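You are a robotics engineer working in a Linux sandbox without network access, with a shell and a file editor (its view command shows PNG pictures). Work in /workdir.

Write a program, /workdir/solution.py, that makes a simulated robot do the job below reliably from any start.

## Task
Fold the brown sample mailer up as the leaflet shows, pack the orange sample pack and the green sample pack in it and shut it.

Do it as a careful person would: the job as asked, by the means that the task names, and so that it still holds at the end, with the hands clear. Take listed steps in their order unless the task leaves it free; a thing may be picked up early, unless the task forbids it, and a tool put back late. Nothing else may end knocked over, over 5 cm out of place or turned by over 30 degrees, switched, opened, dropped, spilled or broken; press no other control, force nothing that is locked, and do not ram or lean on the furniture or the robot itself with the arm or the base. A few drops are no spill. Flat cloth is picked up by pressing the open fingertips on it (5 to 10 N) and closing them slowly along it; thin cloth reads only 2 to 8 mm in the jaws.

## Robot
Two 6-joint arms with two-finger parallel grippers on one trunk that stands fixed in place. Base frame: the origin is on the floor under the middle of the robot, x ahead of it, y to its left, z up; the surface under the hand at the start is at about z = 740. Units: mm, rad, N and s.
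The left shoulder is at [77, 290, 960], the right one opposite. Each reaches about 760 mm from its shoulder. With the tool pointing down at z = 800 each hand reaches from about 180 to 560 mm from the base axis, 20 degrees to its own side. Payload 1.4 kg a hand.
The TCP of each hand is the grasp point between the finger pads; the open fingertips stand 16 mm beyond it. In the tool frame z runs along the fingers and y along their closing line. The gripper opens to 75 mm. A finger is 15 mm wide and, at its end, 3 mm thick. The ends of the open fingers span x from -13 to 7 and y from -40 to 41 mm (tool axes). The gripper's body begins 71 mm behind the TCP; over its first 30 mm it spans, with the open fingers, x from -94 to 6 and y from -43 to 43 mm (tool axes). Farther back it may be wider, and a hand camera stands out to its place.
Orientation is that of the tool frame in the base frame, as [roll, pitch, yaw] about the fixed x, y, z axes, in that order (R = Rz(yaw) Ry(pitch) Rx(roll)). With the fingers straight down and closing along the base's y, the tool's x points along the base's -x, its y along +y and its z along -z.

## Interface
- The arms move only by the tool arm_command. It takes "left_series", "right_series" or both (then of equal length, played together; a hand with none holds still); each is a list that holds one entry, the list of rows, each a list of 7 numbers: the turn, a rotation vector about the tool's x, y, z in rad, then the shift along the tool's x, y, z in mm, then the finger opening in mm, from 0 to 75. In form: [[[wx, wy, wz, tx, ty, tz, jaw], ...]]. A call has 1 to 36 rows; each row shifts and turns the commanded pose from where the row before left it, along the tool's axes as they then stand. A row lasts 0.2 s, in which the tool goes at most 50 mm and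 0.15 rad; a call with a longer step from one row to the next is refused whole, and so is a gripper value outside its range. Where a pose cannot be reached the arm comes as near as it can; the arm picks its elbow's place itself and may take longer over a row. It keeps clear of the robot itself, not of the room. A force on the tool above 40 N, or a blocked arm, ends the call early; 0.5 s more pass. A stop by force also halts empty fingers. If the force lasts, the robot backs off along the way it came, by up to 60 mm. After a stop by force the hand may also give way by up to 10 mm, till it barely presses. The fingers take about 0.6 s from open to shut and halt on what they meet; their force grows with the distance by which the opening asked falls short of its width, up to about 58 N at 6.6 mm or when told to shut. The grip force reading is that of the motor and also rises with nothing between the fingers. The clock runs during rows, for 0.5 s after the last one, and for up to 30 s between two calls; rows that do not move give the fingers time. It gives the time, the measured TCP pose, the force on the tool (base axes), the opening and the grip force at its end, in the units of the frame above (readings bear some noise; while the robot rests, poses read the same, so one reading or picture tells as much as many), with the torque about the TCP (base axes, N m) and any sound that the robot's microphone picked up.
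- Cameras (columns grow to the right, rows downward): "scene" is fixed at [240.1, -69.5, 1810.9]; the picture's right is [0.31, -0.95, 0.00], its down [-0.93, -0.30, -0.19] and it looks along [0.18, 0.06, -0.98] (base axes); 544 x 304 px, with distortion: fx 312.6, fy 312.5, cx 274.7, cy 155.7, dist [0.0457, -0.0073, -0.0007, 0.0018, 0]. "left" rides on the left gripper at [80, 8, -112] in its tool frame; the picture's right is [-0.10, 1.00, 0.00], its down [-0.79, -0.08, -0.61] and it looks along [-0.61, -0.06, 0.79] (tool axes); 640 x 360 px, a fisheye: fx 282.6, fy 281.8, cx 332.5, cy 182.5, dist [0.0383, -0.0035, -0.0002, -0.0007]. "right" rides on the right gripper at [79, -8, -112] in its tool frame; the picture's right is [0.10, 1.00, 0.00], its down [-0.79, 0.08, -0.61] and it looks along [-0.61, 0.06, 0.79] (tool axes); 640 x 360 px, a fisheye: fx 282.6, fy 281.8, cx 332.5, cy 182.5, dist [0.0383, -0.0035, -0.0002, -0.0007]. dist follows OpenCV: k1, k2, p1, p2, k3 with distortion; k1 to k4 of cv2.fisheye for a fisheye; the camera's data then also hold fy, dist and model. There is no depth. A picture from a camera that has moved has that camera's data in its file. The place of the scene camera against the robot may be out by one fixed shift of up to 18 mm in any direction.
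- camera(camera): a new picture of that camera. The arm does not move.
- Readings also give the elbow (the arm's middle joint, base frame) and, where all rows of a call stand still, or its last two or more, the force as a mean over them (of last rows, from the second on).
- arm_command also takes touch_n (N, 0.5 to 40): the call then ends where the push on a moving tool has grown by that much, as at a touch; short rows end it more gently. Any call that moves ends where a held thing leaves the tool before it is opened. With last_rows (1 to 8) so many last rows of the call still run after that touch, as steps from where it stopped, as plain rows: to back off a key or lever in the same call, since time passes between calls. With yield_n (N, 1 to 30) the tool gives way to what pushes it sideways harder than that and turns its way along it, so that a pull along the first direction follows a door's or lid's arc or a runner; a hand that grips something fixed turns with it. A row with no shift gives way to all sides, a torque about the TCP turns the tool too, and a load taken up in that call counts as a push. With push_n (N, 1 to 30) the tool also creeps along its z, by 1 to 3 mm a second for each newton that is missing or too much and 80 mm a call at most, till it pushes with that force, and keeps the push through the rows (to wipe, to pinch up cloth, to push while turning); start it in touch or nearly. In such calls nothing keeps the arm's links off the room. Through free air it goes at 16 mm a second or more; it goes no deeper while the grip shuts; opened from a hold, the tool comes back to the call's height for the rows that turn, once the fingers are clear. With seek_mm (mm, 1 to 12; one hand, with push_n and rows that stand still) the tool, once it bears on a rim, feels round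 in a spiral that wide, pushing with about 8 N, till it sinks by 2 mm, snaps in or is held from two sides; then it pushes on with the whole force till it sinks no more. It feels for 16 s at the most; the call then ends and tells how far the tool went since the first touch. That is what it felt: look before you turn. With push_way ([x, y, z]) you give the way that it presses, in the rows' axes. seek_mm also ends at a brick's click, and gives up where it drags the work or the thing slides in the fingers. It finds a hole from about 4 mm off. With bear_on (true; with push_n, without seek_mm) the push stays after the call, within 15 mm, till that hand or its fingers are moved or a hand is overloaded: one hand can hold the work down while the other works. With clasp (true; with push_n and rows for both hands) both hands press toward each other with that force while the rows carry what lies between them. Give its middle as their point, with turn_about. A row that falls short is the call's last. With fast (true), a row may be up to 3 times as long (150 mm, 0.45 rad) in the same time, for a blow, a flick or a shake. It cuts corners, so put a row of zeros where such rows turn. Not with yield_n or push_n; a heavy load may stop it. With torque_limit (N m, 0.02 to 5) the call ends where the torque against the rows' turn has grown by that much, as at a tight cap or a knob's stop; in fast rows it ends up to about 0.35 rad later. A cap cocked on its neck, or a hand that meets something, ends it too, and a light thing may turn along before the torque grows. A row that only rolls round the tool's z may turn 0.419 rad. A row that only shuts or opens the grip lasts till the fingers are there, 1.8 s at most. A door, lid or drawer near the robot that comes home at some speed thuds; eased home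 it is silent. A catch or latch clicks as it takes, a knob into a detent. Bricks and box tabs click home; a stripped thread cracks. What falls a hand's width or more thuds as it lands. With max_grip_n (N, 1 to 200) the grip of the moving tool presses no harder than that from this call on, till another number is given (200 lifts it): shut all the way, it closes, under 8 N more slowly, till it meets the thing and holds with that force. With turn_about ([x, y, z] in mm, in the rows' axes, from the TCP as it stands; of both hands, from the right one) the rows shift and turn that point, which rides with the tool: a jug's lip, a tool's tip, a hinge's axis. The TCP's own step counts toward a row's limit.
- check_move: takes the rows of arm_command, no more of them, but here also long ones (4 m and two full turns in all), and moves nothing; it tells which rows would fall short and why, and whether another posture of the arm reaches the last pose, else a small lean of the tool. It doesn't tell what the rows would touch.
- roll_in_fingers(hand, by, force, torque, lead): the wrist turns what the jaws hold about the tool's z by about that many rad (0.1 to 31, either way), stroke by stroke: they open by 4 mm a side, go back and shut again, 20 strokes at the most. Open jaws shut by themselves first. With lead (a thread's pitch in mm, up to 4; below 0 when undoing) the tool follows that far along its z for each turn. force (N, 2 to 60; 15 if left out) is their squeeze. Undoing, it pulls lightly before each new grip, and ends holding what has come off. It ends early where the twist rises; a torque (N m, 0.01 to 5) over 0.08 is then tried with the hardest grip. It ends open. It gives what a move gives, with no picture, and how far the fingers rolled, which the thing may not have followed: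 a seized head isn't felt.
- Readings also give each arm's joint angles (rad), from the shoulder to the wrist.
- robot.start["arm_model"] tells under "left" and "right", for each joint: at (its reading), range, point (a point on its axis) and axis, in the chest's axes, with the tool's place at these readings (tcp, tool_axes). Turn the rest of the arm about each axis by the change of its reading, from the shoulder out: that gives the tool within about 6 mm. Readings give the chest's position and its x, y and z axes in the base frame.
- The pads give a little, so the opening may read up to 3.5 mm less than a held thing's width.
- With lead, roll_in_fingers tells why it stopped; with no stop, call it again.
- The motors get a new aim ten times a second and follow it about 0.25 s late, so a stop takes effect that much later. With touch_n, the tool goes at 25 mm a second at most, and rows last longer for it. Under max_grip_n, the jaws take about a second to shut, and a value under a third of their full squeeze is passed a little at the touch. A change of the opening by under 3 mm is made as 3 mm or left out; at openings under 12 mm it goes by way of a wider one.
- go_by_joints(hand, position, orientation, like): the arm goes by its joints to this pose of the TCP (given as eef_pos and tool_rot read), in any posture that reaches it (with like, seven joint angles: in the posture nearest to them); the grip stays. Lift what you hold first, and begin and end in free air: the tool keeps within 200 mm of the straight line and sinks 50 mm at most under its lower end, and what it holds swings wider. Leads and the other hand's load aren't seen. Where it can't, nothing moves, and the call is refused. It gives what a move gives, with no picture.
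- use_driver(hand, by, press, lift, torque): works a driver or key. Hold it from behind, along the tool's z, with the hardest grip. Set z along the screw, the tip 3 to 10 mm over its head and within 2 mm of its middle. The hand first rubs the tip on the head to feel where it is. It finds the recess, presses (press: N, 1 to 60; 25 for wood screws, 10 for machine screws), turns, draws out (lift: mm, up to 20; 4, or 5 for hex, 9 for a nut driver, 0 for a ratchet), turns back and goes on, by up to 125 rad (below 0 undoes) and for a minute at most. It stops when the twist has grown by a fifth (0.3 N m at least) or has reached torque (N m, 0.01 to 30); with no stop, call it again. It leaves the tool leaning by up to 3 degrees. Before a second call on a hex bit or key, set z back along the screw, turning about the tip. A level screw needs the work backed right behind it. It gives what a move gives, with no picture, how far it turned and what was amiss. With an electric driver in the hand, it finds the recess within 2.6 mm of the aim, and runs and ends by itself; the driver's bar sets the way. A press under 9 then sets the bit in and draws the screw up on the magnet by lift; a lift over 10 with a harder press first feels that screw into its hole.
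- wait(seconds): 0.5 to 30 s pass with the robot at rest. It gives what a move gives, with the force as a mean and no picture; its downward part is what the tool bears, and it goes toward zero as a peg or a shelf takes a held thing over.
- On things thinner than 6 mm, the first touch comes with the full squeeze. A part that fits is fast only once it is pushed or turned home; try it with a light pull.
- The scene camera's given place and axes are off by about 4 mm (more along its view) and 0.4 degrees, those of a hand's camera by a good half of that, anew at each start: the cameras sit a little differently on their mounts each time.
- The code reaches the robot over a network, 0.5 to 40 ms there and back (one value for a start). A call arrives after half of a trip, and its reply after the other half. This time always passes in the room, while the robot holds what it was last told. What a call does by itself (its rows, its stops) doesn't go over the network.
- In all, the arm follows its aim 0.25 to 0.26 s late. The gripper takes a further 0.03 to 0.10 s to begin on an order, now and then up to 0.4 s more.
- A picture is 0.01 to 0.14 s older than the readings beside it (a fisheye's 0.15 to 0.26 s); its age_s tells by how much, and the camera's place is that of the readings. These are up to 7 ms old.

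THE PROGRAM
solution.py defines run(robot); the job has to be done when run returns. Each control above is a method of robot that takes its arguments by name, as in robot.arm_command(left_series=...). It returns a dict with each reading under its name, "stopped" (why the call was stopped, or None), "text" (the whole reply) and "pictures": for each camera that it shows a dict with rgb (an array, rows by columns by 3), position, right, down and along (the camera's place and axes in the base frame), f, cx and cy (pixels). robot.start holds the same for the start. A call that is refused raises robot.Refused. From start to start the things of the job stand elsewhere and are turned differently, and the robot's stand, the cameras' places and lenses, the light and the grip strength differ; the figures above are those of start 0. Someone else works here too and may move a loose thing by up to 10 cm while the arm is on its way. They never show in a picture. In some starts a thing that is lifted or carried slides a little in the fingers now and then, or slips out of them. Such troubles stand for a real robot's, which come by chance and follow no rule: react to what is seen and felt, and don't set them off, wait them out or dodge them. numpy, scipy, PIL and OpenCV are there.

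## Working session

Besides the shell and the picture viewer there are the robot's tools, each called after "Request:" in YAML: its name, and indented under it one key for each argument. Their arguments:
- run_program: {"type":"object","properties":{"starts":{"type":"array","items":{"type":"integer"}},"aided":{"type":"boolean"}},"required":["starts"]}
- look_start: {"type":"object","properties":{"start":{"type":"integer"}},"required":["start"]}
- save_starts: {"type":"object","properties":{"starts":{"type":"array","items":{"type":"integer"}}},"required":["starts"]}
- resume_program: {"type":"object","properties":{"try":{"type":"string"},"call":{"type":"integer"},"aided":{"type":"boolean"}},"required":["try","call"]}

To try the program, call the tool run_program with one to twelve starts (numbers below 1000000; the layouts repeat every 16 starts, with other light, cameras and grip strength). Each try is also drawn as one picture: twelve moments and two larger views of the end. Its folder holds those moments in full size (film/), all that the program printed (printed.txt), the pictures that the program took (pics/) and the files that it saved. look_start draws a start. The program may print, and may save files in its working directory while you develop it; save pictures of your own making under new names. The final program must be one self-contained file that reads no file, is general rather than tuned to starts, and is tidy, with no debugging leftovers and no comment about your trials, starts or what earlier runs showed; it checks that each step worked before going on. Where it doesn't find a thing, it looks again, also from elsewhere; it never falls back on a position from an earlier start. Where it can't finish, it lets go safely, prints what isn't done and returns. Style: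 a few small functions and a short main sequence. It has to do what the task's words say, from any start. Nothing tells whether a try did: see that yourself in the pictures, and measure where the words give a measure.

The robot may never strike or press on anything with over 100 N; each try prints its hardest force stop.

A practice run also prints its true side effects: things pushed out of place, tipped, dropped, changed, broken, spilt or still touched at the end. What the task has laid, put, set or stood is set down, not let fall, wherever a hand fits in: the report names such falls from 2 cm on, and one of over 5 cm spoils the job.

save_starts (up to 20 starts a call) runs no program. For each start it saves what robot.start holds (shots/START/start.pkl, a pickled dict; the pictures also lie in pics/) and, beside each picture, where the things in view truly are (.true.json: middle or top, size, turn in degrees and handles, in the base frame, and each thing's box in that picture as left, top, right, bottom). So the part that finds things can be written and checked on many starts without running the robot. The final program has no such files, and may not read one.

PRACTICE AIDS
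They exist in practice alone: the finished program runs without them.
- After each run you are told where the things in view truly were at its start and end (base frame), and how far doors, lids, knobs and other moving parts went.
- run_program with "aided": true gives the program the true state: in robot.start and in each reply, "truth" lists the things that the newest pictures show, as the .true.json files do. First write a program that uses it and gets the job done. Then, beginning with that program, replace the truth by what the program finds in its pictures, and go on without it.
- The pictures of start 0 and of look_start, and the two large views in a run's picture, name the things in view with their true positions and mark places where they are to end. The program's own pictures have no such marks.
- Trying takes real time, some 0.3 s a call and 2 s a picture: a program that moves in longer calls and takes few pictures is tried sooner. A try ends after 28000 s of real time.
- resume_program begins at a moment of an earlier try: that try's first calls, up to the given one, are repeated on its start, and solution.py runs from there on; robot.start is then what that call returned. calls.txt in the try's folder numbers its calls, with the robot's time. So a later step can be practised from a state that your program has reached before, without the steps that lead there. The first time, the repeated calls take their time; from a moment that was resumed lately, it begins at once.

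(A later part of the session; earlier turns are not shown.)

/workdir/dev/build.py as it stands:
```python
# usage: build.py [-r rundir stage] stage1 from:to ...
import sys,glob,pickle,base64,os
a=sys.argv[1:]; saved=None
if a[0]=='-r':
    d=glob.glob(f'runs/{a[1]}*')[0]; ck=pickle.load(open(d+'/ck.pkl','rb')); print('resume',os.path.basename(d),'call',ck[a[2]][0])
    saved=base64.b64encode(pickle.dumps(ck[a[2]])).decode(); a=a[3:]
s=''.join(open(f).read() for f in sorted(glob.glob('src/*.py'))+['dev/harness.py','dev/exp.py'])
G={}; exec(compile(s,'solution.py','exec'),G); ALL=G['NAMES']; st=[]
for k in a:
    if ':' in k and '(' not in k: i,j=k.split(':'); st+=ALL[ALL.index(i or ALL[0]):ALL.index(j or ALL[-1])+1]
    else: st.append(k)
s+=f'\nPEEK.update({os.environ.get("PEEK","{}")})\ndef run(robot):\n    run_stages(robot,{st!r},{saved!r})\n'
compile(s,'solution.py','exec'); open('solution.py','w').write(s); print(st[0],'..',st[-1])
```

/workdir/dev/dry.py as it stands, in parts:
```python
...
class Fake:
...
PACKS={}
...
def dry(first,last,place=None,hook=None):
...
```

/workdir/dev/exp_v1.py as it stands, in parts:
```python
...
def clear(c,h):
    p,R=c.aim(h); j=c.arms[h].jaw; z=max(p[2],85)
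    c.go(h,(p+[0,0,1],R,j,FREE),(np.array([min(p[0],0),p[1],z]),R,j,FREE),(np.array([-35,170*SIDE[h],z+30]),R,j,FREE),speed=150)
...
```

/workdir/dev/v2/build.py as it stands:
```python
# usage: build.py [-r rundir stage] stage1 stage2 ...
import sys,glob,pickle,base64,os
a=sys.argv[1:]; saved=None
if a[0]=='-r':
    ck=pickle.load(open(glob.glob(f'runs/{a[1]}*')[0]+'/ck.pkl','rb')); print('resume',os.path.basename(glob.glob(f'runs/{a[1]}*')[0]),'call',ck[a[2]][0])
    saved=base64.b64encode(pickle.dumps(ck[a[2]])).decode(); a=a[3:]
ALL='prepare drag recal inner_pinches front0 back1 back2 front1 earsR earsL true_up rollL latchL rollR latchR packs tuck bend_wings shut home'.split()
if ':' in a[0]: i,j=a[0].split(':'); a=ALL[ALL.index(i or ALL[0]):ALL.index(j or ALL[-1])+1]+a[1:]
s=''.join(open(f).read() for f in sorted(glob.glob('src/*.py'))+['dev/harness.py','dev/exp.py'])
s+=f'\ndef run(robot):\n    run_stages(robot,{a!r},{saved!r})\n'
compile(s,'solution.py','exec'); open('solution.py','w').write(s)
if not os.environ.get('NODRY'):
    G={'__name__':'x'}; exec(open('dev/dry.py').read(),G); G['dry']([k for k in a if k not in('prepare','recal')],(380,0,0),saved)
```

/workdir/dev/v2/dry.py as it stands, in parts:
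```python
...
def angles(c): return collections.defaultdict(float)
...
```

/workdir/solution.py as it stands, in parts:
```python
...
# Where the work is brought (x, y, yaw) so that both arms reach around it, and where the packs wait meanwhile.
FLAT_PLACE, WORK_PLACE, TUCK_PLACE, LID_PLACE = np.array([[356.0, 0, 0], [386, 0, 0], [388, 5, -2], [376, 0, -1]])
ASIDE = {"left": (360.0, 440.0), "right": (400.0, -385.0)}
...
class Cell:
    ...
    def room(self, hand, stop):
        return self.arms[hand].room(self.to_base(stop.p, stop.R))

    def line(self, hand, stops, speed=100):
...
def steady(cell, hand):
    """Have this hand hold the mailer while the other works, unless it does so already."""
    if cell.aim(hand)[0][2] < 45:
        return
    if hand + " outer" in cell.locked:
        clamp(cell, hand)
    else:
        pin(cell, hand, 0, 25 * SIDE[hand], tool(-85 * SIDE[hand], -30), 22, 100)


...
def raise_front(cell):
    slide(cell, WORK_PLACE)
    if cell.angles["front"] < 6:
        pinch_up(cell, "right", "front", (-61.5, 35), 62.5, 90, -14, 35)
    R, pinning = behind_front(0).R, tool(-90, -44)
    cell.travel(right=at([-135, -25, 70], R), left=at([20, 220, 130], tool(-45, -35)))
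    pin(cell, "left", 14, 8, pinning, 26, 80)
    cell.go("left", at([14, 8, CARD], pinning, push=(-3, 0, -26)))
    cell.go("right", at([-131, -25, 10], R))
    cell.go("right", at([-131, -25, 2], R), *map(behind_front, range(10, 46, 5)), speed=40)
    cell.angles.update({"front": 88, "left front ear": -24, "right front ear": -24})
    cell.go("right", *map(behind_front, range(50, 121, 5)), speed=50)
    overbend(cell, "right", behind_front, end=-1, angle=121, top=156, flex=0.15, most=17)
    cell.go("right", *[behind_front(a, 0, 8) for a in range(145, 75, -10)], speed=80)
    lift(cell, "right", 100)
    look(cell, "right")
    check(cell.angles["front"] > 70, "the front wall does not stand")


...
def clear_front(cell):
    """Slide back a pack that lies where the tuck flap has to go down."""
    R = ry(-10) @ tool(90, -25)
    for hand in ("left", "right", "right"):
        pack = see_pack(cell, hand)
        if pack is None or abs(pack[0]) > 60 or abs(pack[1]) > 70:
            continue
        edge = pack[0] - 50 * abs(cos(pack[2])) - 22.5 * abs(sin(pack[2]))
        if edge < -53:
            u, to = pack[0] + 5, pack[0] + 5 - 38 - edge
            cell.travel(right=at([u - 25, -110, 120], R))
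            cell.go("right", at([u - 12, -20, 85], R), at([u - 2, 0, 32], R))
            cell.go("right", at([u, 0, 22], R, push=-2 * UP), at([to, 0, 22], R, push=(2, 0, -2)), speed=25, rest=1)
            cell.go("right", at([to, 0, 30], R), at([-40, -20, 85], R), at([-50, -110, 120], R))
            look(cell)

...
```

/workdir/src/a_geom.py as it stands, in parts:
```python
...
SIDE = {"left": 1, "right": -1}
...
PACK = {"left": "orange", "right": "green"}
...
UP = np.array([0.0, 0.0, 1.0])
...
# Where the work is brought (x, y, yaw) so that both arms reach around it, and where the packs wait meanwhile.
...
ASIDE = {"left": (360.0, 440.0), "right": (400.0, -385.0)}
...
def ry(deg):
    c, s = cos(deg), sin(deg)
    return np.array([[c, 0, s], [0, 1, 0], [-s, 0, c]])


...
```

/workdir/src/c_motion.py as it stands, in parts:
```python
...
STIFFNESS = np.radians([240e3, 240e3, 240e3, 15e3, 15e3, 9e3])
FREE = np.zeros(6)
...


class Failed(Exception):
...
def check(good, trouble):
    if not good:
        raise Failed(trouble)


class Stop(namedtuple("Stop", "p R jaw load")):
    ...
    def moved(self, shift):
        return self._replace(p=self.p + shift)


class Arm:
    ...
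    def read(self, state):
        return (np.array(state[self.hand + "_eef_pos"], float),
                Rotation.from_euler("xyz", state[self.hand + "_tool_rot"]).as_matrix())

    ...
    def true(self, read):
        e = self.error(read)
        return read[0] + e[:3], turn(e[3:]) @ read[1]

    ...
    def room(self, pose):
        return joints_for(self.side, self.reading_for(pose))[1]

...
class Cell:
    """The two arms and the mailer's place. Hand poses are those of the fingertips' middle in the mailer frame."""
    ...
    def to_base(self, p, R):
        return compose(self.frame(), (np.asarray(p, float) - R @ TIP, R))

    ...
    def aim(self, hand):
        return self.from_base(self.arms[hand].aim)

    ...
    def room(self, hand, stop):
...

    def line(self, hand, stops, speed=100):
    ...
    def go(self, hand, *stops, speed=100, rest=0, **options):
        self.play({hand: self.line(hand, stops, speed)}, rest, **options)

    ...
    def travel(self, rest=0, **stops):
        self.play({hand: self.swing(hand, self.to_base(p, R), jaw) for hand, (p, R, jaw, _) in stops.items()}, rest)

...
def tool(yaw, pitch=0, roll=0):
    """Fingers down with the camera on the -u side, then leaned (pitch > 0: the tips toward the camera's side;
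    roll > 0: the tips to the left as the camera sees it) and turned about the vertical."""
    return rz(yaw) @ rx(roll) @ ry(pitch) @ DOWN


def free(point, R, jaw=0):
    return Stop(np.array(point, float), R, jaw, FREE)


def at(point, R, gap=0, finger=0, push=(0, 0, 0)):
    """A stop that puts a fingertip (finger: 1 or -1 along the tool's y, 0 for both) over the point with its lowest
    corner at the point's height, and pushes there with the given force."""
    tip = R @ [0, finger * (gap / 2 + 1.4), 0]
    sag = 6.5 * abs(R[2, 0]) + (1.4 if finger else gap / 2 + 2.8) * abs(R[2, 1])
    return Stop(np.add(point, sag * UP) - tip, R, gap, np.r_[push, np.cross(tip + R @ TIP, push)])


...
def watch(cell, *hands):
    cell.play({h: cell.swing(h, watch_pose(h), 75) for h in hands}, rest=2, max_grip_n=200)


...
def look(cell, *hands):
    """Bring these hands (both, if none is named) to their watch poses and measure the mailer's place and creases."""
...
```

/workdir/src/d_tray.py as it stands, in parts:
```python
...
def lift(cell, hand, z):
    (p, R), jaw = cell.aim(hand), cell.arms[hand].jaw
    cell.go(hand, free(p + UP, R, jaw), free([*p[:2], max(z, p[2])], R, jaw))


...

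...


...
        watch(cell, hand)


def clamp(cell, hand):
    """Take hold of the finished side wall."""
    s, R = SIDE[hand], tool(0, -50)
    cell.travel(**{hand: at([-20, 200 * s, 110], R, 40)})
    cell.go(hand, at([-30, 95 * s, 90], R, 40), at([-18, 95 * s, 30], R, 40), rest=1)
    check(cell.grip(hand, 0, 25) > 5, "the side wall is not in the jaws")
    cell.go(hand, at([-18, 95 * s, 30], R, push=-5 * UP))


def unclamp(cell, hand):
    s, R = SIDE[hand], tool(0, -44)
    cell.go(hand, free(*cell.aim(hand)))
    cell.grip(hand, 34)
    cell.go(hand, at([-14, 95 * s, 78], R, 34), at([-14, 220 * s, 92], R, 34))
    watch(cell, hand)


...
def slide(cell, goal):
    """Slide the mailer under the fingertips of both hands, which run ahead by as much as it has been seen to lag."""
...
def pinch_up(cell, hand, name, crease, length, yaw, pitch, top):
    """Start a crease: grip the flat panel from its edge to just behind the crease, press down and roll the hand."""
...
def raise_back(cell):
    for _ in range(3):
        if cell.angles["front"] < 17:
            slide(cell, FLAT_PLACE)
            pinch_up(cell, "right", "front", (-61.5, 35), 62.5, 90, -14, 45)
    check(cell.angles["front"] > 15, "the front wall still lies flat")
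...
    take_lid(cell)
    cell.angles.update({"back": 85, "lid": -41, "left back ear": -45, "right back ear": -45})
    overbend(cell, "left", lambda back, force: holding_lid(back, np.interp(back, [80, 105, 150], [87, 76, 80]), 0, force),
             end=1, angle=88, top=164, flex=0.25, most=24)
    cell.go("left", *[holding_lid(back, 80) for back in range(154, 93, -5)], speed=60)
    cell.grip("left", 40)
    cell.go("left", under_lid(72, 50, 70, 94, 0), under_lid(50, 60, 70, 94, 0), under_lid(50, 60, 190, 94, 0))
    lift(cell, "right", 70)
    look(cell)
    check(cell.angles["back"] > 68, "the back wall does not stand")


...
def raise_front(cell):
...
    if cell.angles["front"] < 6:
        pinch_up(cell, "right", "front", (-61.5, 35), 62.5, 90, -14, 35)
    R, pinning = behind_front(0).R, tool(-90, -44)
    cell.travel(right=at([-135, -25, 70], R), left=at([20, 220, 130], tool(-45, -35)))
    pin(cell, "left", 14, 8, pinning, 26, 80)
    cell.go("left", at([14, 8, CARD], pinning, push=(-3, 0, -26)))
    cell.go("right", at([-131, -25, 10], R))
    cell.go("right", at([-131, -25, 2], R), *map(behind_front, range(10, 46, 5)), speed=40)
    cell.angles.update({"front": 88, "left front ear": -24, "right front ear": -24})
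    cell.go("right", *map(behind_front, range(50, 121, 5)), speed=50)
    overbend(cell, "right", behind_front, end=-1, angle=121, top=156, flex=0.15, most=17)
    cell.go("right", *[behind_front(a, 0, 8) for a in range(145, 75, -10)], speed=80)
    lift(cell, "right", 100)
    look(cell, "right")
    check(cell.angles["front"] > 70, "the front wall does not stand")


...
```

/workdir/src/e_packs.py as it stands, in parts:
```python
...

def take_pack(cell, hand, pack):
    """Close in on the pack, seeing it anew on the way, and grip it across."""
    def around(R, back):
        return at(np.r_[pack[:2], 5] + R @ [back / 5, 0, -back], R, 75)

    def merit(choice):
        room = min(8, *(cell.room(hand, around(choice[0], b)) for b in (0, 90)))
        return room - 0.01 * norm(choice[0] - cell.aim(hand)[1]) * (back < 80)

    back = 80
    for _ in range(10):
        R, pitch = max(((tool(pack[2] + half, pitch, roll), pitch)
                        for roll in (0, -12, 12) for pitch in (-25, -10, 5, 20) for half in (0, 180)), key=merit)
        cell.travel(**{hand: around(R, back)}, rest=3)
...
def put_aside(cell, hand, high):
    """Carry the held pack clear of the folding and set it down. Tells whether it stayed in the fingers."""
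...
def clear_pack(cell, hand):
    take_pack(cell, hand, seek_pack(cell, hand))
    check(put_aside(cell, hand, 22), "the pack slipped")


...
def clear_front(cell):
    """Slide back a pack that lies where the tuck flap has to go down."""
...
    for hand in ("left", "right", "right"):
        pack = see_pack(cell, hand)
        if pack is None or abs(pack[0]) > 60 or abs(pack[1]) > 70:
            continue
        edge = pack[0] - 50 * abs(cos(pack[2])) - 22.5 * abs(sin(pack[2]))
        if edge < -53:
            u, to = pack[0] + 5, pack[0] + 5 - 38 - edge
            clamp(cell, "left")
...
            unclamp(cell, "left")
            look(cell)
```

```bash
cd /workdir && python3 - <<'E'
import re
def sub(f,a,b):
    s=open(f).read(); assert s.count(a)==1,(f,a,s.count(a)); open(f,'w').write(s.replace(a,b))
sub('src/a_geom.py','''FLAT_PLACE, WORK_PLACE, TUCK_PLACE, LID_PLACE = np.array([[356.0, 0, 0], [386, 0, 0], [388, 5, -2], [376, 0, -1]])''',
'''FLAT_PLACE, TIPPING_PLACE, TRAY_PLACE = np.array([[358.0, 0, 0], [338, 0, 0], [386, 0, 0]])
TUCK_PLACE, LID_PLACE = np.array([[388.0, 5, -2], [376, 0, -1]])''')
sub('src/d_tray.py','slide(cell, WORK_PLACE)','slide(cell, TRAY_PLACE)')
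sub('src/d_tray.py','''        if cell.angles["front"] < 17:
            pinch_up(cell, "right", "front", (-61.5, 35), 62.5, 90, -14, 45)
    check(cell.angles["front"] > 15, "the front wall still lies flat")
''','''        if cell.angles["front"] < 17:
            slide(cell, FLAT_PLACE)
            pinch_up(cell, "right", "front", (-61.5, 35), 62.5, 90, -14, 45)
    check(cell.angles["front"] > 15, "the front wall still lies flat")
    slide(cell, TIPPING_PLACE)
''')
sub('src/d_tray.py','''def clamp(cell, hand):''','''def is_down(cell, hand):
    return cell.aim(hand)[0][2] < 45


def unpin(cell, hand):
    if is_down(cell, hand):
        stop = free(*cell.aim(hand))
        cell.go(hand, stop.moved(UP), stop.moved(30 * UP), stop.moved([0, 45 * SIDE[hand], 105]))
        watch(cell, hand)


def clamp(cell, hand):''')
sub('src/d_tray.py','''    if cell.aim(hand)[0][2] < 45:
        return
''','''    if is_down(cell, hand):
        return
''')
sub('src/d_tray.py','''    if cell.aim(hand)[0][2] < 45:
        lift(cell, hand, 110)
        look(cell)
''','''    if is_down(cell, hand):
        unpin(cell, hand)
        look(cell)
''')
sub('src/d_tray.py','''    if cell.aim(hand)[0][2] < 45:
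        lift(cell, hand, 110)
    steady''','''    unpin(cell, hand)
    steady''')
sub('src/d_tray.py','''        if cell.aim(hand)[0][2] < 45:
''','''        if is_down(cell, hand):
''')
sub('src/c_motion.py','''        return self.arms[hand].room(self.to_base(stop.p, stop.R))
''','''        """Degrees to the nearest joint limit, or a like measure for the hand's distance from the trunk if that is less."""
        p, R = self.to_base(stop.p, stop.R)
        x, _, z = (p + HAND_CORNERS @ R.T).T
        return min(self.arms[hand].room((p, R)), np.maximum(x - TRUNK_FRONT, z - TRUNK_TOP).min() / 4)
''')
sub('src/c_motion.py','''FREE = np.zeros(6)
''','''FREE = np.zeros(6)
HAND_CORNERS = np.array([[x, y * s, z] for x, y, z in ((98, 22, -110), (6, 62, -60), (-94, 62, -70), (-85, 45, -170)) for s in (1, -1)])
TRUNK_FRONT, TRUNK_TOP = 170, 870
''')
sub('src/e_packs.py','''    R = ry(-10) @ tool(90, -25)''','''    R = ry(-20) @ tool(90, -25)''')
sub('src/e_packs.py','''            cell.travel(right=at([u - 25, -110, 120], R))
            cell.go("right", at([u - 12, -20, 85], R), at([u - 2, 0, 32], R))
            cell.go("right", at([u, 0, 22], R, push=-2 * UP), at([to, 0, 22], R, push=(2, 0, -2)), speed=25, rest=1)
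            cell.go("right", at([to, 0, 30], R), at([-40, -20, 85], R), at([-50, -110, 120], R))
''','''            clamp(cell, "left")
            cell.travel(right=at([u - 25, -130, 120], R))
            cell.go("right", at([u - 15, -50, 85], R), at([u - 2, -20, 32], R))
            cell.go("right", at([u, -20, 22], R, push=-2 * UP), at([to, -20, 22], R, push=(2, 0, -2)), speed=25, rest=1)
            cell.go("right", at([to, -20, 30], R), at([-40, -50, 85], R), at([-50, -130, 120], R))
            watch(cell, "right")
            unclamp(cell, "left")
''')
E
cat > dev/sub.py <<'E'
def sub(f,a,b):
    f='/workdir/src/'+[n for n in __import__('os').listdir('/workdir/src') if n.startswith(f)][0]
    s=open(f).read(); assert s.count(a)==1,(f,a,s.count(a)); open(f,'w').write(s.replace(a,b))
E
cat > dev/t1.py <<'E'
import sys; sys.argv=['x']; __name__='x'
exec(open('/workdir/dev/dry.py').read())
def hook(c): PACKS['right']=np.array([-32,0,90.]); c.angles.update(back=90,lid=0,tuck=58)
dry('shut_lid','shut_lid',(380,0,0),hook); PACKS.clear()
dry('fold_earsL','close_sideR')
E
python3 dev/t1.py
cat > dev/t2.py <<'E'
import sys; sys.argv=['x']; __name__='x'
exec(open('/workdir/dev/dry.py').read())
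rng=np.random.default_rng(0)
for st in range(16):
  T=json.load(open(glob.glob(f'/workdir/shots/{st}/pics/*scene*.true.json')[0])); T=T if isinstance(T,list) else T['things']
  for h in SIDE:
    t=[t for t in T if t['name'].startswith(PACK[h])]
    if not t: print(st,h,'?'); continue
    t=t[0]; c=Cell(Fake()); c.robot.cell=c; c.place=np.zeros(3); c.angles={}; PACKS[h]=np.r_[t['centre'][:2],t['yaw']%180]
    clear_pack(c,h); bad={w+k:int(v) for w,W in c.robot.worst.items() for k,v in W.items() if v<(14 if k in('arm','body') else 4)}
    print(st,h[0],PACKS[h],c.pitch_on_pack[h],bad or '')
E
python3 dev/t2.py
```

```text
   check: the orange pack is not in the tray
   check: the green pack is not in the tray
shut_lid clamp {body: 12, lfin:LFe: -3, lfin:Lo: -3, lfin:Lt: -4, lfin:Li: -3}
shut_lid unclamp {lfin:LFe: -3, lfin:Lo: -3, lfin:Lt: -4, lfin:Li: -3}
shut_lid lead_tuck_in {rfin:lid: -1, rfin:T: -4}
time 701
fold_earsL fold_ear {lfin:LFe: -3, lfin:LBe: -4}
close_sideL raise_side {lfin:Li: -4}
close_sideL lock_tabs {lfin:LBe: -3}
close_sideL press {lfin:LBe: -3}
close_sideR raise_side {rfin:Ri: -3}
close_sideR lock_tabs {rfin:RBe: -4}
close_sideR press {rfin:RBe: -4}
time 411
0 l [333. 301. 122.] -25 
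0 r [ 406. -346.  161.] -25 
1 l [452. 429. 130.] -25 
1 r [ 472. -198.   24.] -25 
2 l [301. 367. 111.] -25 
2 r [ 369. -250.   34.] -10 
3 l [319. 405. 101.] -25 
3 r [ 425. -227.    4.] -25 
4 l [383. 291. 150.] -10 
4 r [ 399. -352.  117.] -25 
5 l [359. 372.  47.] -25 
5 r [ 264. -337.  162.] 20 
6 l [387. 337.  98.] -25 
6 r [ 380. -372.   84.] -25 
7 l [337. 409.  54.] -25 
7 r [ 360. -331.   49.] -25 
8 l [479. 496. 142.] -25 
8 r [ 417. -227.   35.] -25 
9 l [491. 312.  59.] -25 
9 r [ 498. -291.   67.] -25 
10 l [412. 478. 130.] -25 
10 r [ 466. -183.   16.] -25 
11 l [562. 434. 109.] -25 
11 r [ 445. -364.   75.] -25 
12 l [400. 529.   4.] -25 
12 r [ 424. -245.   32.] -25 
13 l [496. 451. 141.] -25 
13 r [ 478. -289.  107.] -25 
14 l [389. 332.  48.] -25 
14 r [ 453. -280.   67.] -25 
15 l [458. 483.  11.] -25 
15 r [ 363. -279.  155.] -10 
```

```bash
cd /workdir && python3 dev/build.py -r 112_start4 bend_wings 'look(c)' 'clear_front(c)' && sed -i 's/if edge < -53:/if edge < -47:/' solution.py
```

```text
resume 112_start4 call 580
look(c) .. clear_front(c)
```

Request:
resume_program:
  try: "112_start4"
  call: 580
  aided: true

```text
start 4: the program ran to its end; ended at 920 s after 24 calls; force stops 0; side effects: none; picture: runs/116_start4/film.png
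truly, at the start (base frame, mm): brown sample mailer middle [332.0, -63.0, 741.0], turned -107.0 degrees; orange sample pack middle [383.0, 291.0, 749.0], turned 150.0 degrees; brown sample mailer inside top [335.0, -64.0, 743.0], turned -107.0 degrees; green sample pack middle [399.0, -352.0, 749.0], turned 117.0 degrees; brown sample mailer left front ear middle [281.0, 82.0, 741.0], turned to -0.0 degrees (shut 90.0, open 0.0); brown sample mailer front wall middle [243.0, -35.0, 741.0], turned to 0.0 degrees (shut 90.0, open 0.0); brown sample mailer left outer wall middle [371.0, 61.0, 741.0], turned to 0.0 degrees (shut 90.0, open 0.0); brown sample mailer left wall top middle [381.0, 95.0, 741.0], turned to 0.0 degrees (shut 90.0, open 0.0); brown sample mailer right outer wall middle [293.0, -187.0, 741.0], turned to 0.0 degrees (shut 90.0, open 0.0); brown sample mailer left inner wall middle [391.0, 127.0, 741.0], turned to 0.0 degrees (shut 90.0, open 0.0); brown sample mailer right wall top middle [282.0, -220.0, 741.0], turned to 0.0 degrees (shut 90.0, open 0.0); brown sample mailer right front ear middle [207.0, -152.0, 741.0], turned to -0.0 degrees (shut 90.0, open 0.0); brown sample mailer right inner wall middle [272.0, -253.0, 741.0], turned to 0.0 degrees (shut 90.0, open 0.0); brown sample mailer right back ear middle [382.0, -207.0, 741.0], turned to 0.0 degrees (shut 90.0, open 0.0); brown sample mailer back wall middle [421.0, -91.0, 741.0], turned to -0.0 degrees (shut 90.0, open 0.0); brown sample mailer left back ear middle [456.0, 27.0, 741.0], turned to 0.0 degrees (shut 90.0, open 0.0)
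truly, at the end (base frame, mm): brown sample mailer middle [383.0, 14.0, 741.0], turned -89.0 degrees; orange sample pack middle [415.0, 20.0, 752.0], turned 93.0 degrees; brown sample mailer inside top [387.0, 14.0, 743.0], turned -89.0 degrees; green sample pack middle [362.0, 10.0, 752.0], turned -90.0 degrees; brown sample mailer left lid wing middle [420.0, 100.0, 866.0], turned to 94.1 degrees (shut 90.0, open 0.0); brown sample mailer right lid wing middle [423.0, -72.0, 866.0], turned to 89.9 degrees (shut 90.0, open 0.0); brown sample mailer left wall top middle [381.0, 109.0, 805.0], turned to 87.1 degrees (shut 90.0, open 0.0); brown sample mailer right wall top middle [385.0, -81.0, 805.0], turned to 88.8 degrees (shut 90.0, open 0.0); brown sample mailer tuck flap middle [421.0, 15.0, 939.0], turned to 58.5 degrees (shut 90.0, open 0.0); brown sample mailer left outer wall middle [381.0, 112.0, 773.0], turned to 89.6 degrees (shut 90.0, open 0.0); brown sample mailer left inner wall middle [381.0, 105.0, 774.0], turned to 92.3 degrees (shut 90.0, open 0.0); brown sample mailer right outer wall middle [385.0, -85.0, 773.0], turned to 89.6 degrees (shut 90.0, open 0.0); brown sample mailer right inner wall middle [385.0, -78.0, 774.0], turned to 90.6 degrees (shut 90.0, open 0.0); brown sample mailer lid middle [445.0, 15.0, 864.0], turned to -1.0 degrees (shut 90.0, open 0.0); brown sample mailer front wall middle [321.0, 12.0, 773.0], turned to 89.3 degrees (shut 90.0, open 0.0)
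truly, parts that move: brown sample mailer left front ear turns from 90 (shut) to 0 (open) degrees: -0 at the start, -0 to -0 on the way, -0 at the end; brown sample mailer front wall turns from 90 (shut) to 0 (open) degrees: 0 at the start, 0 to 89.5 on the way, 89.3 at the end; brown sample mailer left outer wall turns from 90 (shut) to 0 (open) degrees: 0 at the start, 0 to 89.7 on the way, 89.6 at the end; brown sample mailer left wall top turns from 90 (shut) to 0 (open) degrees: 0 at the start, 0 to 88.4 on the way, 87.1 at the end; brown sample mailer right outer wall turns from 90 (shut) to 0 (open) degrees: 0 at the start, 0 to 89.6 on the way, 89.6 at the end; brown sample mailer left inner wall turns from 90 (shut) to 0 (open) degrees: 0 at the start, 0 to 92.3 on the way, 92.3 at the end; brown sample mailer right wall top turns from 90 (shut) to 0 (open) degrees: 0 at the start, 0 to 88.8 on the way, 88.8 at the end; brown sample mailer right front ear turns from 90 (shut) to 0 (open) degrees: -0 at the start, -0 to 89.5 on the way, 89.5 at the end
END clear_front(c) 919.6
```

```bash
cd /workdir && python3 dev/p.py 116 'clear_front(c)'; cat > dev/t1.py <<'E'
import sys; sys.argv=['x']; __name__='x'
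exec(open('/workdir/dev/dry.py').read())
tp=take_pack
for pitch in (-10,5,20):
    def take_pack(c,h,p): tp(c,h,p); c.pitch_on_pack[h]=pitch
    print(pitch); dry('stow_packL','stow_packR')
E
python3 dev/t1.py | grep -v check
```

```text
# 116_start4
585 PACK orange None true [32 6 12 93]
586 PACK green [-29 10 90] true [-28 -6 12 91]
587 clamp: L[-25 201 112] e[-5 1 -2] f[2 -1 0] g40/0 RFe=90
588 clamp: L[-17 97 36] e[1 2 1] f[-2 0 3] g40/0
589 clamp: L[-16 96 35] e[2 0 0] f[-3 1 0] g9/35
590 clamp: L[-18 95 34] f[-1 0 8] g9/36
591 clear_front: R[-56 -136 117] e[-7 -6 -6] f[2 0 -1]
592 clear_front: R[-24 -22 33] e[2 -2 -2] f[-1 -2 1]
593 clear_front: R[-4 -22 24] e[6 -2 -2] f[-2 -2 1] |[0 2 0]| gu=-20
594 clear_front: R[-48 -130 121] e[2 0 -2] f[3 2 -1] |[0 2 0]|
596 unclamp: L[-16 96 35] e[2 1 0] f[0 -1 0] g9/35
597 unclamp: L[-17 96 35] f[0 0 0] g34/0
598 unclamp: L[-15 221 97] f[2 -1 -1] g34/0
603 LOOK [381 9 0] moved [-1 2 0]
604 PACK green [-22 10 90] true [-21 -4 12 90]
END clear_front(c) 920
-10
time 497
5
stow_packR lower_pack {roomr: 0}
time 499
20
stow_packL lower_pack {rooml: -4, lbody:Ro: -5, lbody:Rt: -4, arm: -1, lfin:Ro: -6, lfin:Rt: -8, lfin:Ri: -9, lfin:RFe: -8, lfin:RBe: -3}
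stow_packL stow_pack {rooml: 2}
stow_packR lower_pack {roomr: -4, arm: -3, rfin:Lo: -6, rfin:Lt: -9, rfin:Li: -9, rfin:LFe: -8, rfin:LBe: -7}
stow_packR stow_pack {roomr: 0, arm: 11}
time 502
```

```bash
cd /workdir && python3 - <<'E'
exec(open('dev/sub.py').read())
sub('e_','''        take_pack(cell, hand, pack)
        lift(cell, hand, 93)
''','''        take_pack(cell, hand, pack)
        if cell.pitch_on_pack[hand] > 0:
            put_aside(cell, hand, 22)
            raise Failed("the grip on the pack does not suit the tray")
        lift(cell, hand, 93)
''')
E
python3 dev/build.py :
```

```text
calibrate .. shut_lid
```

Request:
run_program:
  starts: [5,8,9,10,11]
  aided: true

```text
start 5: the program ran to its end; ended at 1018 s after 602 calls; force stops 0; side effects: none; picture: runs/117_start5/film.png
truly, at the start (base frame, mm): brown sample mailer middle [268.0, -54.0, 741.0], turned -109.0 degrees; orange sample pack middle [359.0, 372.0, 749.0], turned 47.0 degrees; brown sample mailer inside top [272.0, -56.0, 743.0], turned -109.0 degrees; green sample pack middle [264.0, -337.0, 749.0], turned -18.0 degrees; brown sample mailer right back ear middle [314.0, -200.0, 741.0], turned to 0.0 degrees (shut 90.0, open 0.0); brown sample mailer right lid wing middle [406.0, -220.0, 741.0], turned to 0.0 degrees (shut 90.0, open 0.0); brown sample mailer back wall middle [356.0, -85.0, 741.0], turned to -0.0 degrees (shut 90.0, open 0.0); brown sample mailer lid middle [442.0, -116.0, 741.0], turned to 0.0 degrees (shut 90.0, open 0.0); brown sample mailer right outer wall middle [225.0, -177.0, 741.0], turned to 0.0 degrees (shut 90.0, open 0.0); brown sample mailer right wall top middle [213.0, -210.0, 741.0], turned to 0.0 degrees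 (shut 90.0, open 0.0); brown sample mailer left front ear middle [222.0, 92.0, 741.0], turned to -0.0 degrees (shut 90.0, open 0.0); brown sample mailer left outer wall middle [311.0, 68.0, 741.0], turned to 0.0 degrees (shut 90.0, open 0.0); brown sample mailer left wall top middle [323.0, 101.0, 741.0], turned to 0.0 degrees (shut 90.0, open 0.0); brown sample mailer right inner wall middle [202.0, -242.0, 741.0], turned to 0.0 degrees (shut 90.0, open 0.0); brown sample mailer left inner wall middle [334.0, 133.0, 741.0], turned to 0.0 degrees (shut 90.0, open 0.0); brown sample mailer front wall middle [181.0, -24.0, 741.0], turned to 0.0 degrees (shut 90.0, open 0.0)
truly, at the end (base frame, mm): brown sample mailer left wall top middle [364.0, 102.0, 805.0], turned to 87.4 degrees (shut 90.0, open 0.0); brown sample mailer right wall top middle [367.0, -88.0, 805.0], turned to 89.1 degrees (shut 90.0, open 0.0); brown sample mailer left outer wall middle [364.0, 106.0, 773.0], turned to 89.6 degrees (shut 90.0, open 0.0); brown sample mailer left lid wing middle [365.0, 93.0, 779.0], turned to 93.5 degrees (shut 90.0, open 0.0); brown sample mailer left inner wall middle [364.0, 99.0, 774.0], turned to 91.9 degrees (shut 90.0, open 0.0); brown sample mailer right outer wall middle [367.0, -91.0, 773.0], turned to 89.6 degrees (shut 90.0, open 0.0); brown sample mailer right lid wing middle [367.0, -79.0, 779.0], turned to 91.1 degrees (shut 90.0, open 0.0); brown sample mailer right inner wall middle [367.0, -84.0, 774.0], turned to 90.3 degrees (shut 90.0, open 0.0); brown sample mailer lid middle [366.0, 7.0, 802.0], turned to 91.1 degrees (shut 90.0, open 0.0); brown sample mailer back wall middle [426.0, 8.0, 773.0], turned to 91.1 degrees (shut 90.0, open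 0.0); brown sample mailer front wall middle [304.0, 6.0, 773.0], turned to 89.2 degrees (shut 90.0, open 0.0); mailer leaflet middle [787.0, 107.0, 873.0], turned -95.0 degrees
truly, parts that move: brown sample mailer right back ear turns from 90 (shut) to 0 (open) degrees: 0 at the start, -78.9 to 156 on the way, 89.5 at the end; brown sample mailer right lid wing turns from 90 (shut) to 0 (open) degrees: 0 at the start, 0 to 154.9 on the way, 91.1 at the end; brown sample mailer back wall turns from 90 (shut) to 0 (open) degrees: -0 at the start, -0.7 to 161.7 on the way, 91.1 at the end; brown sample mailer lid turns from 90 (shut) to 0 (open) degrees: 0 at the start, -83 to 91.1 on the way, 91.1 at the end; brown sample mailer right outer wall turns from 90 (shut) to 0 (open) degrees: 0 at the start, -0.1 to 90.5 on the way, 89.6 at the end; brown sample mailer right wall top turns from 90 (shut) to 0 (open) degrees: 0 at the start, -0.7 to 90.9 on the way, 89.1 at the end; brown sample mailer left front ear turns from 90 (shut) to 0 (open) degrees: -0 at the start, -44 to 158.3 on the way, 89.5 at the end; brown sample mailer left outer wall turns from 90 (shut) to 0 (open) degrees: 0 at the start, -0.1 to 90.5 on the way, 89.6 at the end
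END shut_lid 1017.9

start 8: the program ran to its end; ended at 991 s after 575 calls; force stops 0; side effects: none; picture: runs/117_start8/film.png
truly, at the start (base frame, mm): brown sample mailer middle [374.0, 146.0, 741.0], turned -128.0 degrees; orange sample pack middle [479.0, 496.0, 749.0], turned 142.0 degrees; brown sample mailer inside top [377.0, 144.0, 743.0], turned -128.0 degrees; green sample pack middle [417.0, -227.0, 749.0], turned -145.0 degrees; brown sample mailer front wall middle [300.0, 202.0, 741.0], turned to 0.0 degrees (shut 90.0, open 0.0); brown sample mailer left front ear middle [375.0, 299.0, 741.0], turned to -0.0 degrees (shut 90.0, open 0.0); brown sample mailer left outer wall middle [453.0, 249.0, 741.0], turned to 0.0 degrees (shut 90.0, open 0.0); brown sample mailer right front ear middle [226.0, 105.0, 741.0], turned to -0.0 degrees (shut 90.0, open 0.0); brown sample mailer left wall top middle [474.0, 277.0, 741.0], turned to 0.0 degrees (shut 90.0, open 0.0); brown sample mailer left inner wall middle [495.0, 304.0, 741.0], turned to 0.0 degrees (shut 90.0, open 0.0); brown sample mailer right outer wall middle [295.0, 43.0, 741.0], turned to 0.0 degrees (shut 90.0, open 0.0); brown sample mailer back wall middle [448.0, 89.0, 741.0], turned to -0.0 degrees (shut 90.0, open 0.0); brown sample mailer left back ear middle [521.0, 187.0, 741.0], turned to 0.0 degrees (shut 90.0, open 0.0); brown sample mailer right wall top middle [273.0, 15.0, 741.0], turned to 0.0 degrees (shut 90.0, open 0.0); brown sample mailer right back ear middle [372.0, -7.0, 741.0], turned to 0.0 degrees (shut 90.0, open 0.0); brown sample mailer right inner wall middle [252.0, -12.0, 741.0], turned to 0.0 degrees (shut 90.0, open 0.0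)
truly, at the end (base frame, mm): brown sample mailer left wall top middle [380.0, 103.0, 805.0], turned to 87.2 degrees (shut 90.0, open 0.0); brown sample mailer right wall top middle [386.0, -88.0, 805.0], turned to 88.9 degrees (shut 90.0, open 0.0); brown sample mailer left outer wall middle [380.0, 106.0, 773.0], turned to 89.6 degrees (shut 90.0, open 0.0); brown sample mailer left lid wing middle [381.0, 93.0, 779.0], turned to 93.4 degrees (shut 90.0, open 0.0); brown sample mailer left inner wall middle [380.0, 99.0, 774.0], turned to 92.2 degrees (shut 90.0, open 0.0); brown sample mailer right outer wall middle [386.0, -91.0, 773.0], turned to 89.6 degrees (shut 90.0, open 0.0); brown sample mailer right lid wing middle [386.0, -80.0, 779.0], turned to 89.1 degrees (shut 90.0, open 0.0); brown sample mailer right inner wall middle [386.0, -84.0, 774.0], turned to 90.4 degrees (shut 90.0, open 0.0); brown sample mailer lid middle [384.0, 8.0, 802.0], turned to 91.1 degrees (shut 90.0, open 0.0); brown sample mailer back wall middle [444.0, 10.0, 773.0], turned to 91.1 degrees (shut 90.0, open 0.0); brown sample mailer front wall middle [321.0, 6.0, 773.0], turned to 89.3 degrees (shut 90.0, open 0.0)
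truly, parts that move: brown sample mailer front wall turns from 90 (shut) to 0 (open) degrees: 0 at the start, 0 to 149 on the way, 89.3 at the end; brown sample mailer left front ear turns from 90 (shut) to 0 (open) degrees: -0 at the start, -37.2 to 156.6 on the way, 89.5 at the end; brown sample mailer left outer wall turns from 90 (shut) to 0 (open) degrees: 0 at the start, -0.1 to 90.5 on the way, 89.6 at the end; brown sample mailer right front ear turns from 90 (shut) to 0 (open) degrees: -0 at the start, -37.2 to 156.7 on the way, 89.5 at the end; brown sample mailer left wall top turns from 90 (shut) to 0 (open) degrees: 0 at the start, -0.2 to 90.4 on the way, 87.2 at the end; brown sample mailer left inner wall turns from 90 (shut) to 0 (open) degrees: 0 at the start, -0.2 to 126.3 on the way, 92.2 at the end; brown sample mailer right outer wall turns from 90 (shut) to 0 (open) degrees: 0 at the start, -0.1 to 90.4 on the way, 89.6 at the end; brown sample mailer back wall turns from 90 (shut) to 0 (open) degrees: -0 at the start, -0.8 to 161 on the way, 91.1 at the end
END shut_lid 990.7

start 9: the program ran to its end; ended at 1009 s after 599 calls; force stops 0; side effects: none; picture: runs/117_start9/film.png
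truly, at the start (base frame, mm): brown sample mailer middle [432.0, -1.0, 741.0], turned -107.0 degrees; orange sample pack middle [491.0, 312.0, 749.0], turned 59.0 degrees; brown sample mailer inside top [436.0, -2.0, 743.0], turned -107.0 degrees; green sample pack middle [498.0, -291.0, 749.0], turned 67.0 degrees; brown sample mailer right inner wall middle [375.0, -191.0, 741.0], turned to 0.0 degrees (shut 90.0, open 0.0); brown sample mailer right wall top middle [385.0, -159.0, 741.0], turned to 0.0 degrees (shut 90.0, open 0.0); brown sample mailer left front ear middle [380.0, 143.0, 741.0], turned to -0.0 degrees (shut 90.0, open 0.0)
truly, at the end (base frame, mm): brown sample mailer middle [381.0, 3.0, 741.0], turned -91.0 degrees; orange sample pack middle [413.0, 9.0, 752.0], turned -91.0 degrees; brown sample mailer inside top [385.0, 3.0, 743.0], turned -91.0 degrees; green sample pack middle [355.0, 0.0, 752.0], turned 87.0 degrees; brown sample mailer right lid wing middle [416.0, -83.0, 865.0], turned to 93.6 degrees (shut 90.0, open 0.0); brown sample mailer left lid wing middle [418.0, 88.0, 865.0], turned to 92.8 degrees (shut 90.0, open 0.0); brown sample mailer right wall top middle [380.0, -93.0, 805.0], turned to 90.1 degrees (shut 90.0, open 0.0); brown sample mailer left wall top middle [383.0, 98.0, 805.0], turned to 89.1 degrees (shut 90.0, open 0.0); brown sample mailer tuck flap middle [415.0, 2.0, 939.0], turned to 57.7 degrees (shut 90.0, open 0.0); brown sample mailer right outer wall middle [380.0, -96.0, 773.0], turned to 89.6 degrees (shut 90.0, open 0.0); brown sample mailer right inner wall middle [380.0, -89.0, 773.0], turned to 89.3 degrees (shut 90.0, open 0.0); brown sample mailer left outer wall middle [383.0, 101.0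, 773.0], turned to 89.6 degrees (shut 90.0, open 0.0); brown sample mailer left inner wall middle [383.0, 94.0, 774.0], turned to 90.2 degrees (shut 90.0, open 0.0); brown sample mailer lid middle [441.0, 2.0, 864.0], turned to 0.6 degrees (shut 90.0, open 0.0); brown sample mailer front wall middle [319.0, 4.0, 773.0], turned to 89.5 degrees (shut 90.0, open 0.0)
truly, parts that move: brown sample mailer right inner wall turns from 90 (shut) to 0 (open) degrees: 0 at the start, 0 to 123.8 on the way, 89.3 at the end; brown sample mailer right wall top turns from 90 (shut) to 0 (open) degrees: 0 at the start, -1.3 to 91.8 on the way, 90.1 at the end; brown sample mailer left front ear turns from 90 (shut) to 0 (open) degrees: -0 at the start, -60.3 to 157.2 on the way, 89.5 at the end; brown sample mailer right outer wall turns from 90 (shut) to 0 (open) degrees: 0 at the start, -0.1 to 90.4 on the way, 89.6 at the end; brown sample mailer left inner wall turns from 90 (shut) to 0 (open) degrees: 0 at the start, -0.1 to 103.6 on the way, 90.2 at the end; brown sample mailer left wall top turns from 90 (shut) to 0 (open) degrees: 0 at the start, 0 to 98.1 on the way, 89.1 at the end; brown sample mailer right back ear turns from 90 (shut) to 0 (open) degrees: 0 at the start, -78.9 to 155.4 on the way, 89.5 at the end; brown sample mailer left outer wall turns from 90 (shut) to 0 (open) degrees: 0 at the start, -0.1 to 90.4 on the way, 89.6 at the end
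Trouble: a wing does not stay in
Trouble: a wing is not in the jaws
Trouble: a wing is not in the jaws
Trouble: a wing is not in the jaws
Not done bend_wings
END bend_wings 1009.3

start 10: the program ran to its end; ended at 533 s after 371 calls; force stops 4, the hardest at 50 N; side effects: none; picture: runs/117_start10/film.png
truly, at the start (base frame, mm): brown sample mailer middle [390.0, 101.0, 741.0], turned -78.0 degrees; orange sample pack middle [412.0, 478.0, 749.0], turned 130.0 degrees; brown sample mailer inside top [394.0, 102.0, 743.0], turned -78.0 degrees; green sample pack middle [466.0, -183.0, 749.0], turned 16.0 degrees; brown sample mailer right front ear middle [327.0, -39.0, 741.0], turned to -0.0 degrees (shut 90.0, open 0.0); brown sample mailer left outer wall middle [362.0, 228.0, 741.0], turned to 0.0 degrees (shut 90.0, open 0.0); brown sample mailer left wall top middle [355.0, 262.0, 741.0], turned to 0.0 degrees (shut 90.0, open 0.0); brown sample mailer left front ear middle [275.0, 200.0, 741.0], turned to -0.0 degrees (shut 90.0, open 0.0); brown sample mailer left inner wall middle [347.0, 295.0, 741.0], turned to 0.0 degrees (shut 90.0, open 0.0); brown sample mailer front wall middle [300.0, 81.0, 741.0], turned to 0.0 degrees (shut 90.0, open 0.0); brown sample mailer right outer wall middle [419.0, -26.0, 741.0], turned to 0.0 degrees (shut 90.0, open 0.0); brown sample mailer right wall top middle [426.0, -60.0, 741.0], turned to 0.0 degrees (shut 90.0, open 0.0); brown sample mailer left back ear middle [454.0, 240.0, 741.0], turned to 0.0 degrees (shut 90.0, open 0.0); brown sample mailer right inner wall middle [433.0, -94.0, 741.0], turned to 0.0 degrees (shut 90.0, open 0.0); brown sample mailer back wall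 middle [481.0, 121.0, 741.0], turned to -0.0 degrees (shut 90.0, open 0.0); brown sample mailer right back ear middle [506.0, 1.0, 741.0], turned to 0.0 degrees (shut 90.0, open 0.0)
truly, at the end (base frame, mm): brown sample mailer middle [401.0, 0.0, 741.0], turned -91.0 degrees; orange sample pack middle [373.0, 446.0, 749.0], turned -180.0 degrees; brown sample mailer inside top [405.0, 0.0, 743.0], turned -91.0 degrees; green sample pack middle [418.0, -380.0, 749.0], turned 2.0 degrees; brown sample mailer right lid wing middle [517.0, -112.0, 843.0], turned to 0.0 degrees (shut 90.0, open 0.0); brown sample mailer left lid wing middle [519.0, 109.0, 843.0], turned to 1.3 degrees (shut 90.0, open 0.0); brown sample mailer right inner wall middle [399.0, -198.0, 750.0], turned to 16.3 degrees (shut 90.0, open 0.0); brown sample mailer left inner wall middle [403.0, 198.0, 750.0], turned to 15.9 degrees (shut 90.0, open 0.0); brown sample mailer right front ear middle [333.0, -122.0, 771.0], turned to -1.1 degrees (shut 90.0, open 0.0); brown sample mailer right wall top middle [400.0, -165.0, 742.0], turned to 0.0 degrees (shut 90.0, open 0.0); brown sample mailer right back ear middle [484.0, -117.0, 769.0], turned to -40.7 degrees (shut 90.0, open 0.0); brown sample mailer left front ear middle [335.0, 123.0, 771.0], turned to -1.1 degrees (shut 90.0, open 0.0); brown sample mailer left wall top middle [403.0, 164.0, 742.0], turned to 0.1 degrees (shut 90.0, open 0.0); brown sample mailer right outer wall middle [400.0, -130.0, 742.0], turned to 0.1 degrees (shut 90.0, open 0.0); brown sample mailer left back ear middle [486.0, 115.0, 769.0], turned to -40.7 degrees (shut 90.0, open 0.0); brown sample mailer left outer wall middle [402.0, 130.0, 742.0], turned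 to 0.1 degrees (shut 90.0, open 0.0)
truly, parts that move: brown sample mailer right front ear turns from 90 (shut) to 0 (open) degrees: -0 at the start, -3.3 to -0 on the way, -1.1 at the end; brown sample mailer left outer wall turns from 90 (shut) to 0 (open) degrees: 0 at the start, -0.1 to 0.8 on the way, 0.1 at the end; brown sample mailer left wall top turns from 90 (shut) to 0 (open) degrees: 0 at the start, -1.5 to 10.7 on the way, 0.1 at the end; brown sample mailer left front ear turns from 90 (shut) to 0 (open) degrees: -0 at the start, -3.3 to -0 on the way, -1.1 at the end; brown sample mailer left inner wall turns from 90 (shut) to 0 (open) degrees: 0 at the start, -0.1 to 42.8 on the way, 15.9 at the end; brown sample mailer front wall turns from 90 (shut) to 0 (open) degrees: 0 at the start, 0 to 136.7 on the way, 80.1 at the end; brown sample mailer right outer wall turns from 90 (shut) to 0 (open) degrees: 0 at the start, -0.1 to 0.7 on the way, 0.1 at the end; brown sample mailer right wall top turns from 90 (shut) to 0 (open) degrees: 0 at the start, -0.6 to 10.6 on the way, 0 at the end
Trouble: a move was stopped: stopped in row 5 (left hand): the force on the tool passed its limit at 40 N (the readings 
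Trouble: a move was stopped: stopped in row 9 (left hand): the force on the tool passed its limit at 47 N (the readings 
Trouble: a move was stopped: stopped in row 1 (right hand): the force on the tool passed its limit at 50 N (the readings
Trouble: a move was stopped: stopped in row 9 (left hand): the force on the tool passed its limit at 46 N (the readings 
Not done raise_front
END raise_front 532.5

start 11: the program ran to its end; ended at 965 s after 539 calls; force stops 2, the hardest at 52 N; side effects: none; picture: runs/117_start11/film.png
truly, at the start (base frame, mm): brown sample mailer middle [399.0, 15.0, 741.0], turned -73.0 degrees; orange sample pack middle [562.0, 434.0, 749.0], turned 109.0 degrees; brown sample mailer inside top [403.0, 16.0, 743.0], turned -73.0 degrees; green sample pack middle [445.0, -364.0, 749.0], turned -105.0 degrees; brown sample mailer left inner wall middle [342.0, 205.0, 741.0], turned to 0.0 degrees (shut 90.0, open 0.0); brown sample mailer left wall top middle [352.0, 173.0, 741.0], turned to 0.0 degrees (shut 90.0, open 0.0); brown sample mailer left outer wall middle [362.0, 139.0, 741.0], turned to 0.0 degrees (shut 90.0, open 0.0); brown sample mailer left back ear middle [452.0, 158.0, 741.0], turned to 0.0 degrees (shut 90.0, open 0.0); brown sample mailer left front ear middle [277.0, 106.0, 741.0], turned to -0.0 degrees (shut 90.0, open 0.0); brown sample mailer right front ear middle [347.0, -129.0, 741.0], turned to -0.0 degrees (shut 90.0, open 0.0); brown sample mailer front wall middle [311.0, -12.0, 741.0], turned to 0.0 degrees (shut 90.0, open 0.0); brown sample mailer left lid wing middle [546.0, 174.0, 741.0], turned to 0.0 degrees (shut 90.0, open 0.0); brown sample mailer back wall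 middle [489.0, 41.0, 741.0], turned to -0.0 degrees (shut 90.0, open 0.0); brown sample mailer right outer wall middle [437.0, -110.0, 741.0], turned to 0.0 degrees (shut 90.0, open 0.0); brown sample mailer right wall top middle [447.0, -143.0, 741.0], turned to 0.0 degrees (shut 90.0, open 0.0); brown sample mailer lid middle [576.0, 67.0, 741.0], turned to 0.0 degrees (shut 90.0, open 0.0)
truly, at the end (base frame, mm): brown sample mailer middle [468.0, -31.0, 741.0], turned -100.0 degrees; orange sample pack middle [375.0, 438.0, 749.0], turned 180.0 degrees; brown sample mailer inside top [472.0, -32.0, 743.0], turned -100.0 degrees; green sample pack middle [419.0, -389.0, 749.0], turned -179.0 degrees; brown sample mailer left inner wall middle [504.0, 164.0, 750.0], turned to 15.5 degrees (shut 90.0, open 0.0); brown sample mailer left lid wing middle [605.0, 56.0, 841.0], turned to 1.1 degrees (shut 90.0, open 0.0); brown sample mailer left wall top middle [498.0, 131.0, 742.0], turned to 0.0 degrees (shut 90.0, open 0.0); brown sample mailer left back ear middle [552.0, 78.0, 772.0], turned to 6.0 degrees (shut 90.0, open 0.0); brown sample mailer left front ear middle [452.0, 71.0, 772.0], turned to 85.0 degrees (shut 90.0, open 0.0); brown sample mailer left outer wall middle [492.0, 97.0, 742.0], turned to 0.0 degrees (shut 90.0, open 0.0); brown sample mailer right lid wing middle [565.0, -161.0, 841.0], turned to 0.0 degrees (shut 90.0, open 0.0); brown sample mailer right inner wall middle [432.0, -226.0, 749.0], turned to 13.9 degrees (shut 90.0, open 0.0); brown sample mailer right front ear middle [417.0, -118.0, 772.0], turned to 90.9 degrees (shut 90.0, open 0.0); brown sample mailer right back ear middle [489.0, -132.0, 776.0], turned to 88.3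 degrees (shut 90.0, open 0.0); brown sample mailer right wall top middle [438.0, -193.0, 742.0], turned to 0.3 degrees (shut 90.0, open 0.0); brown sample mailer right outer wall middle [445.0, -159.0, 741.0], turned to 0.0 degrees (shut 90.0, open 0.0)
truly, parts that move: brown sample mailer left inner wall turns from 90 (shut) to 0 (open) degrees: 0 at the start, -0.1 to 40.2 on the way, 15.5 at the end; brown sample mailer left wall top turns from 90 (shut) to 0 (open) degrees: 0 at the start, -0.5 to 11.1 on the way, 0 at the end; brown sample mailer left outer wall turns from 90 (shut) to 0 (open) degrees: 0 at the start, -0.1 to 0.4 on the way, 0 at the end; brown sample mailer left back ear turns from 90 (shut) to 0 (open) degrees: 0 at the start, -78.9 to 6 on the way, 6 at the end; brown sample mailer left front ear turns from 90 (shut) to 0 (open) degrees: -0 at the start, -38 to 158.4 on the way, 85 at the end; brown sample mailer right front ear turns from 90 (shut) to 0 (open) degrees: -0 at the start, -38 to 156 on the way, 90.9 at the end; brown sample mailer front wall turns from 90 (shut) to 0 (open) degrees: 0 at the start, -5.9 to 149.2 on the way, 89.6 at the end; brown sample mailer left lid wing turns from 90 (shut) to 0 (open) degrees: 0 at the start, 0 to 8.4 on the way, 1.1 at the end
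Trouble: a move was stopped: stopped in row 1 (left hand): the force on the tool passed its limit at 40 N (the readings 
Trouble: a move was stopped: stopped in row 9 (left hand): the force on the tool passed its limit at 52 N (the readings 
Trouble: the end walls are not upright
Trouble: the end walls are not upright
Trouble: the end walls are not upright
Trouble: a move was stopped: out of reach
While letting go: the left hand does not reach there
While letting go: the left hand does not reach there
Not done square_ends
END square_ends 964.9
```

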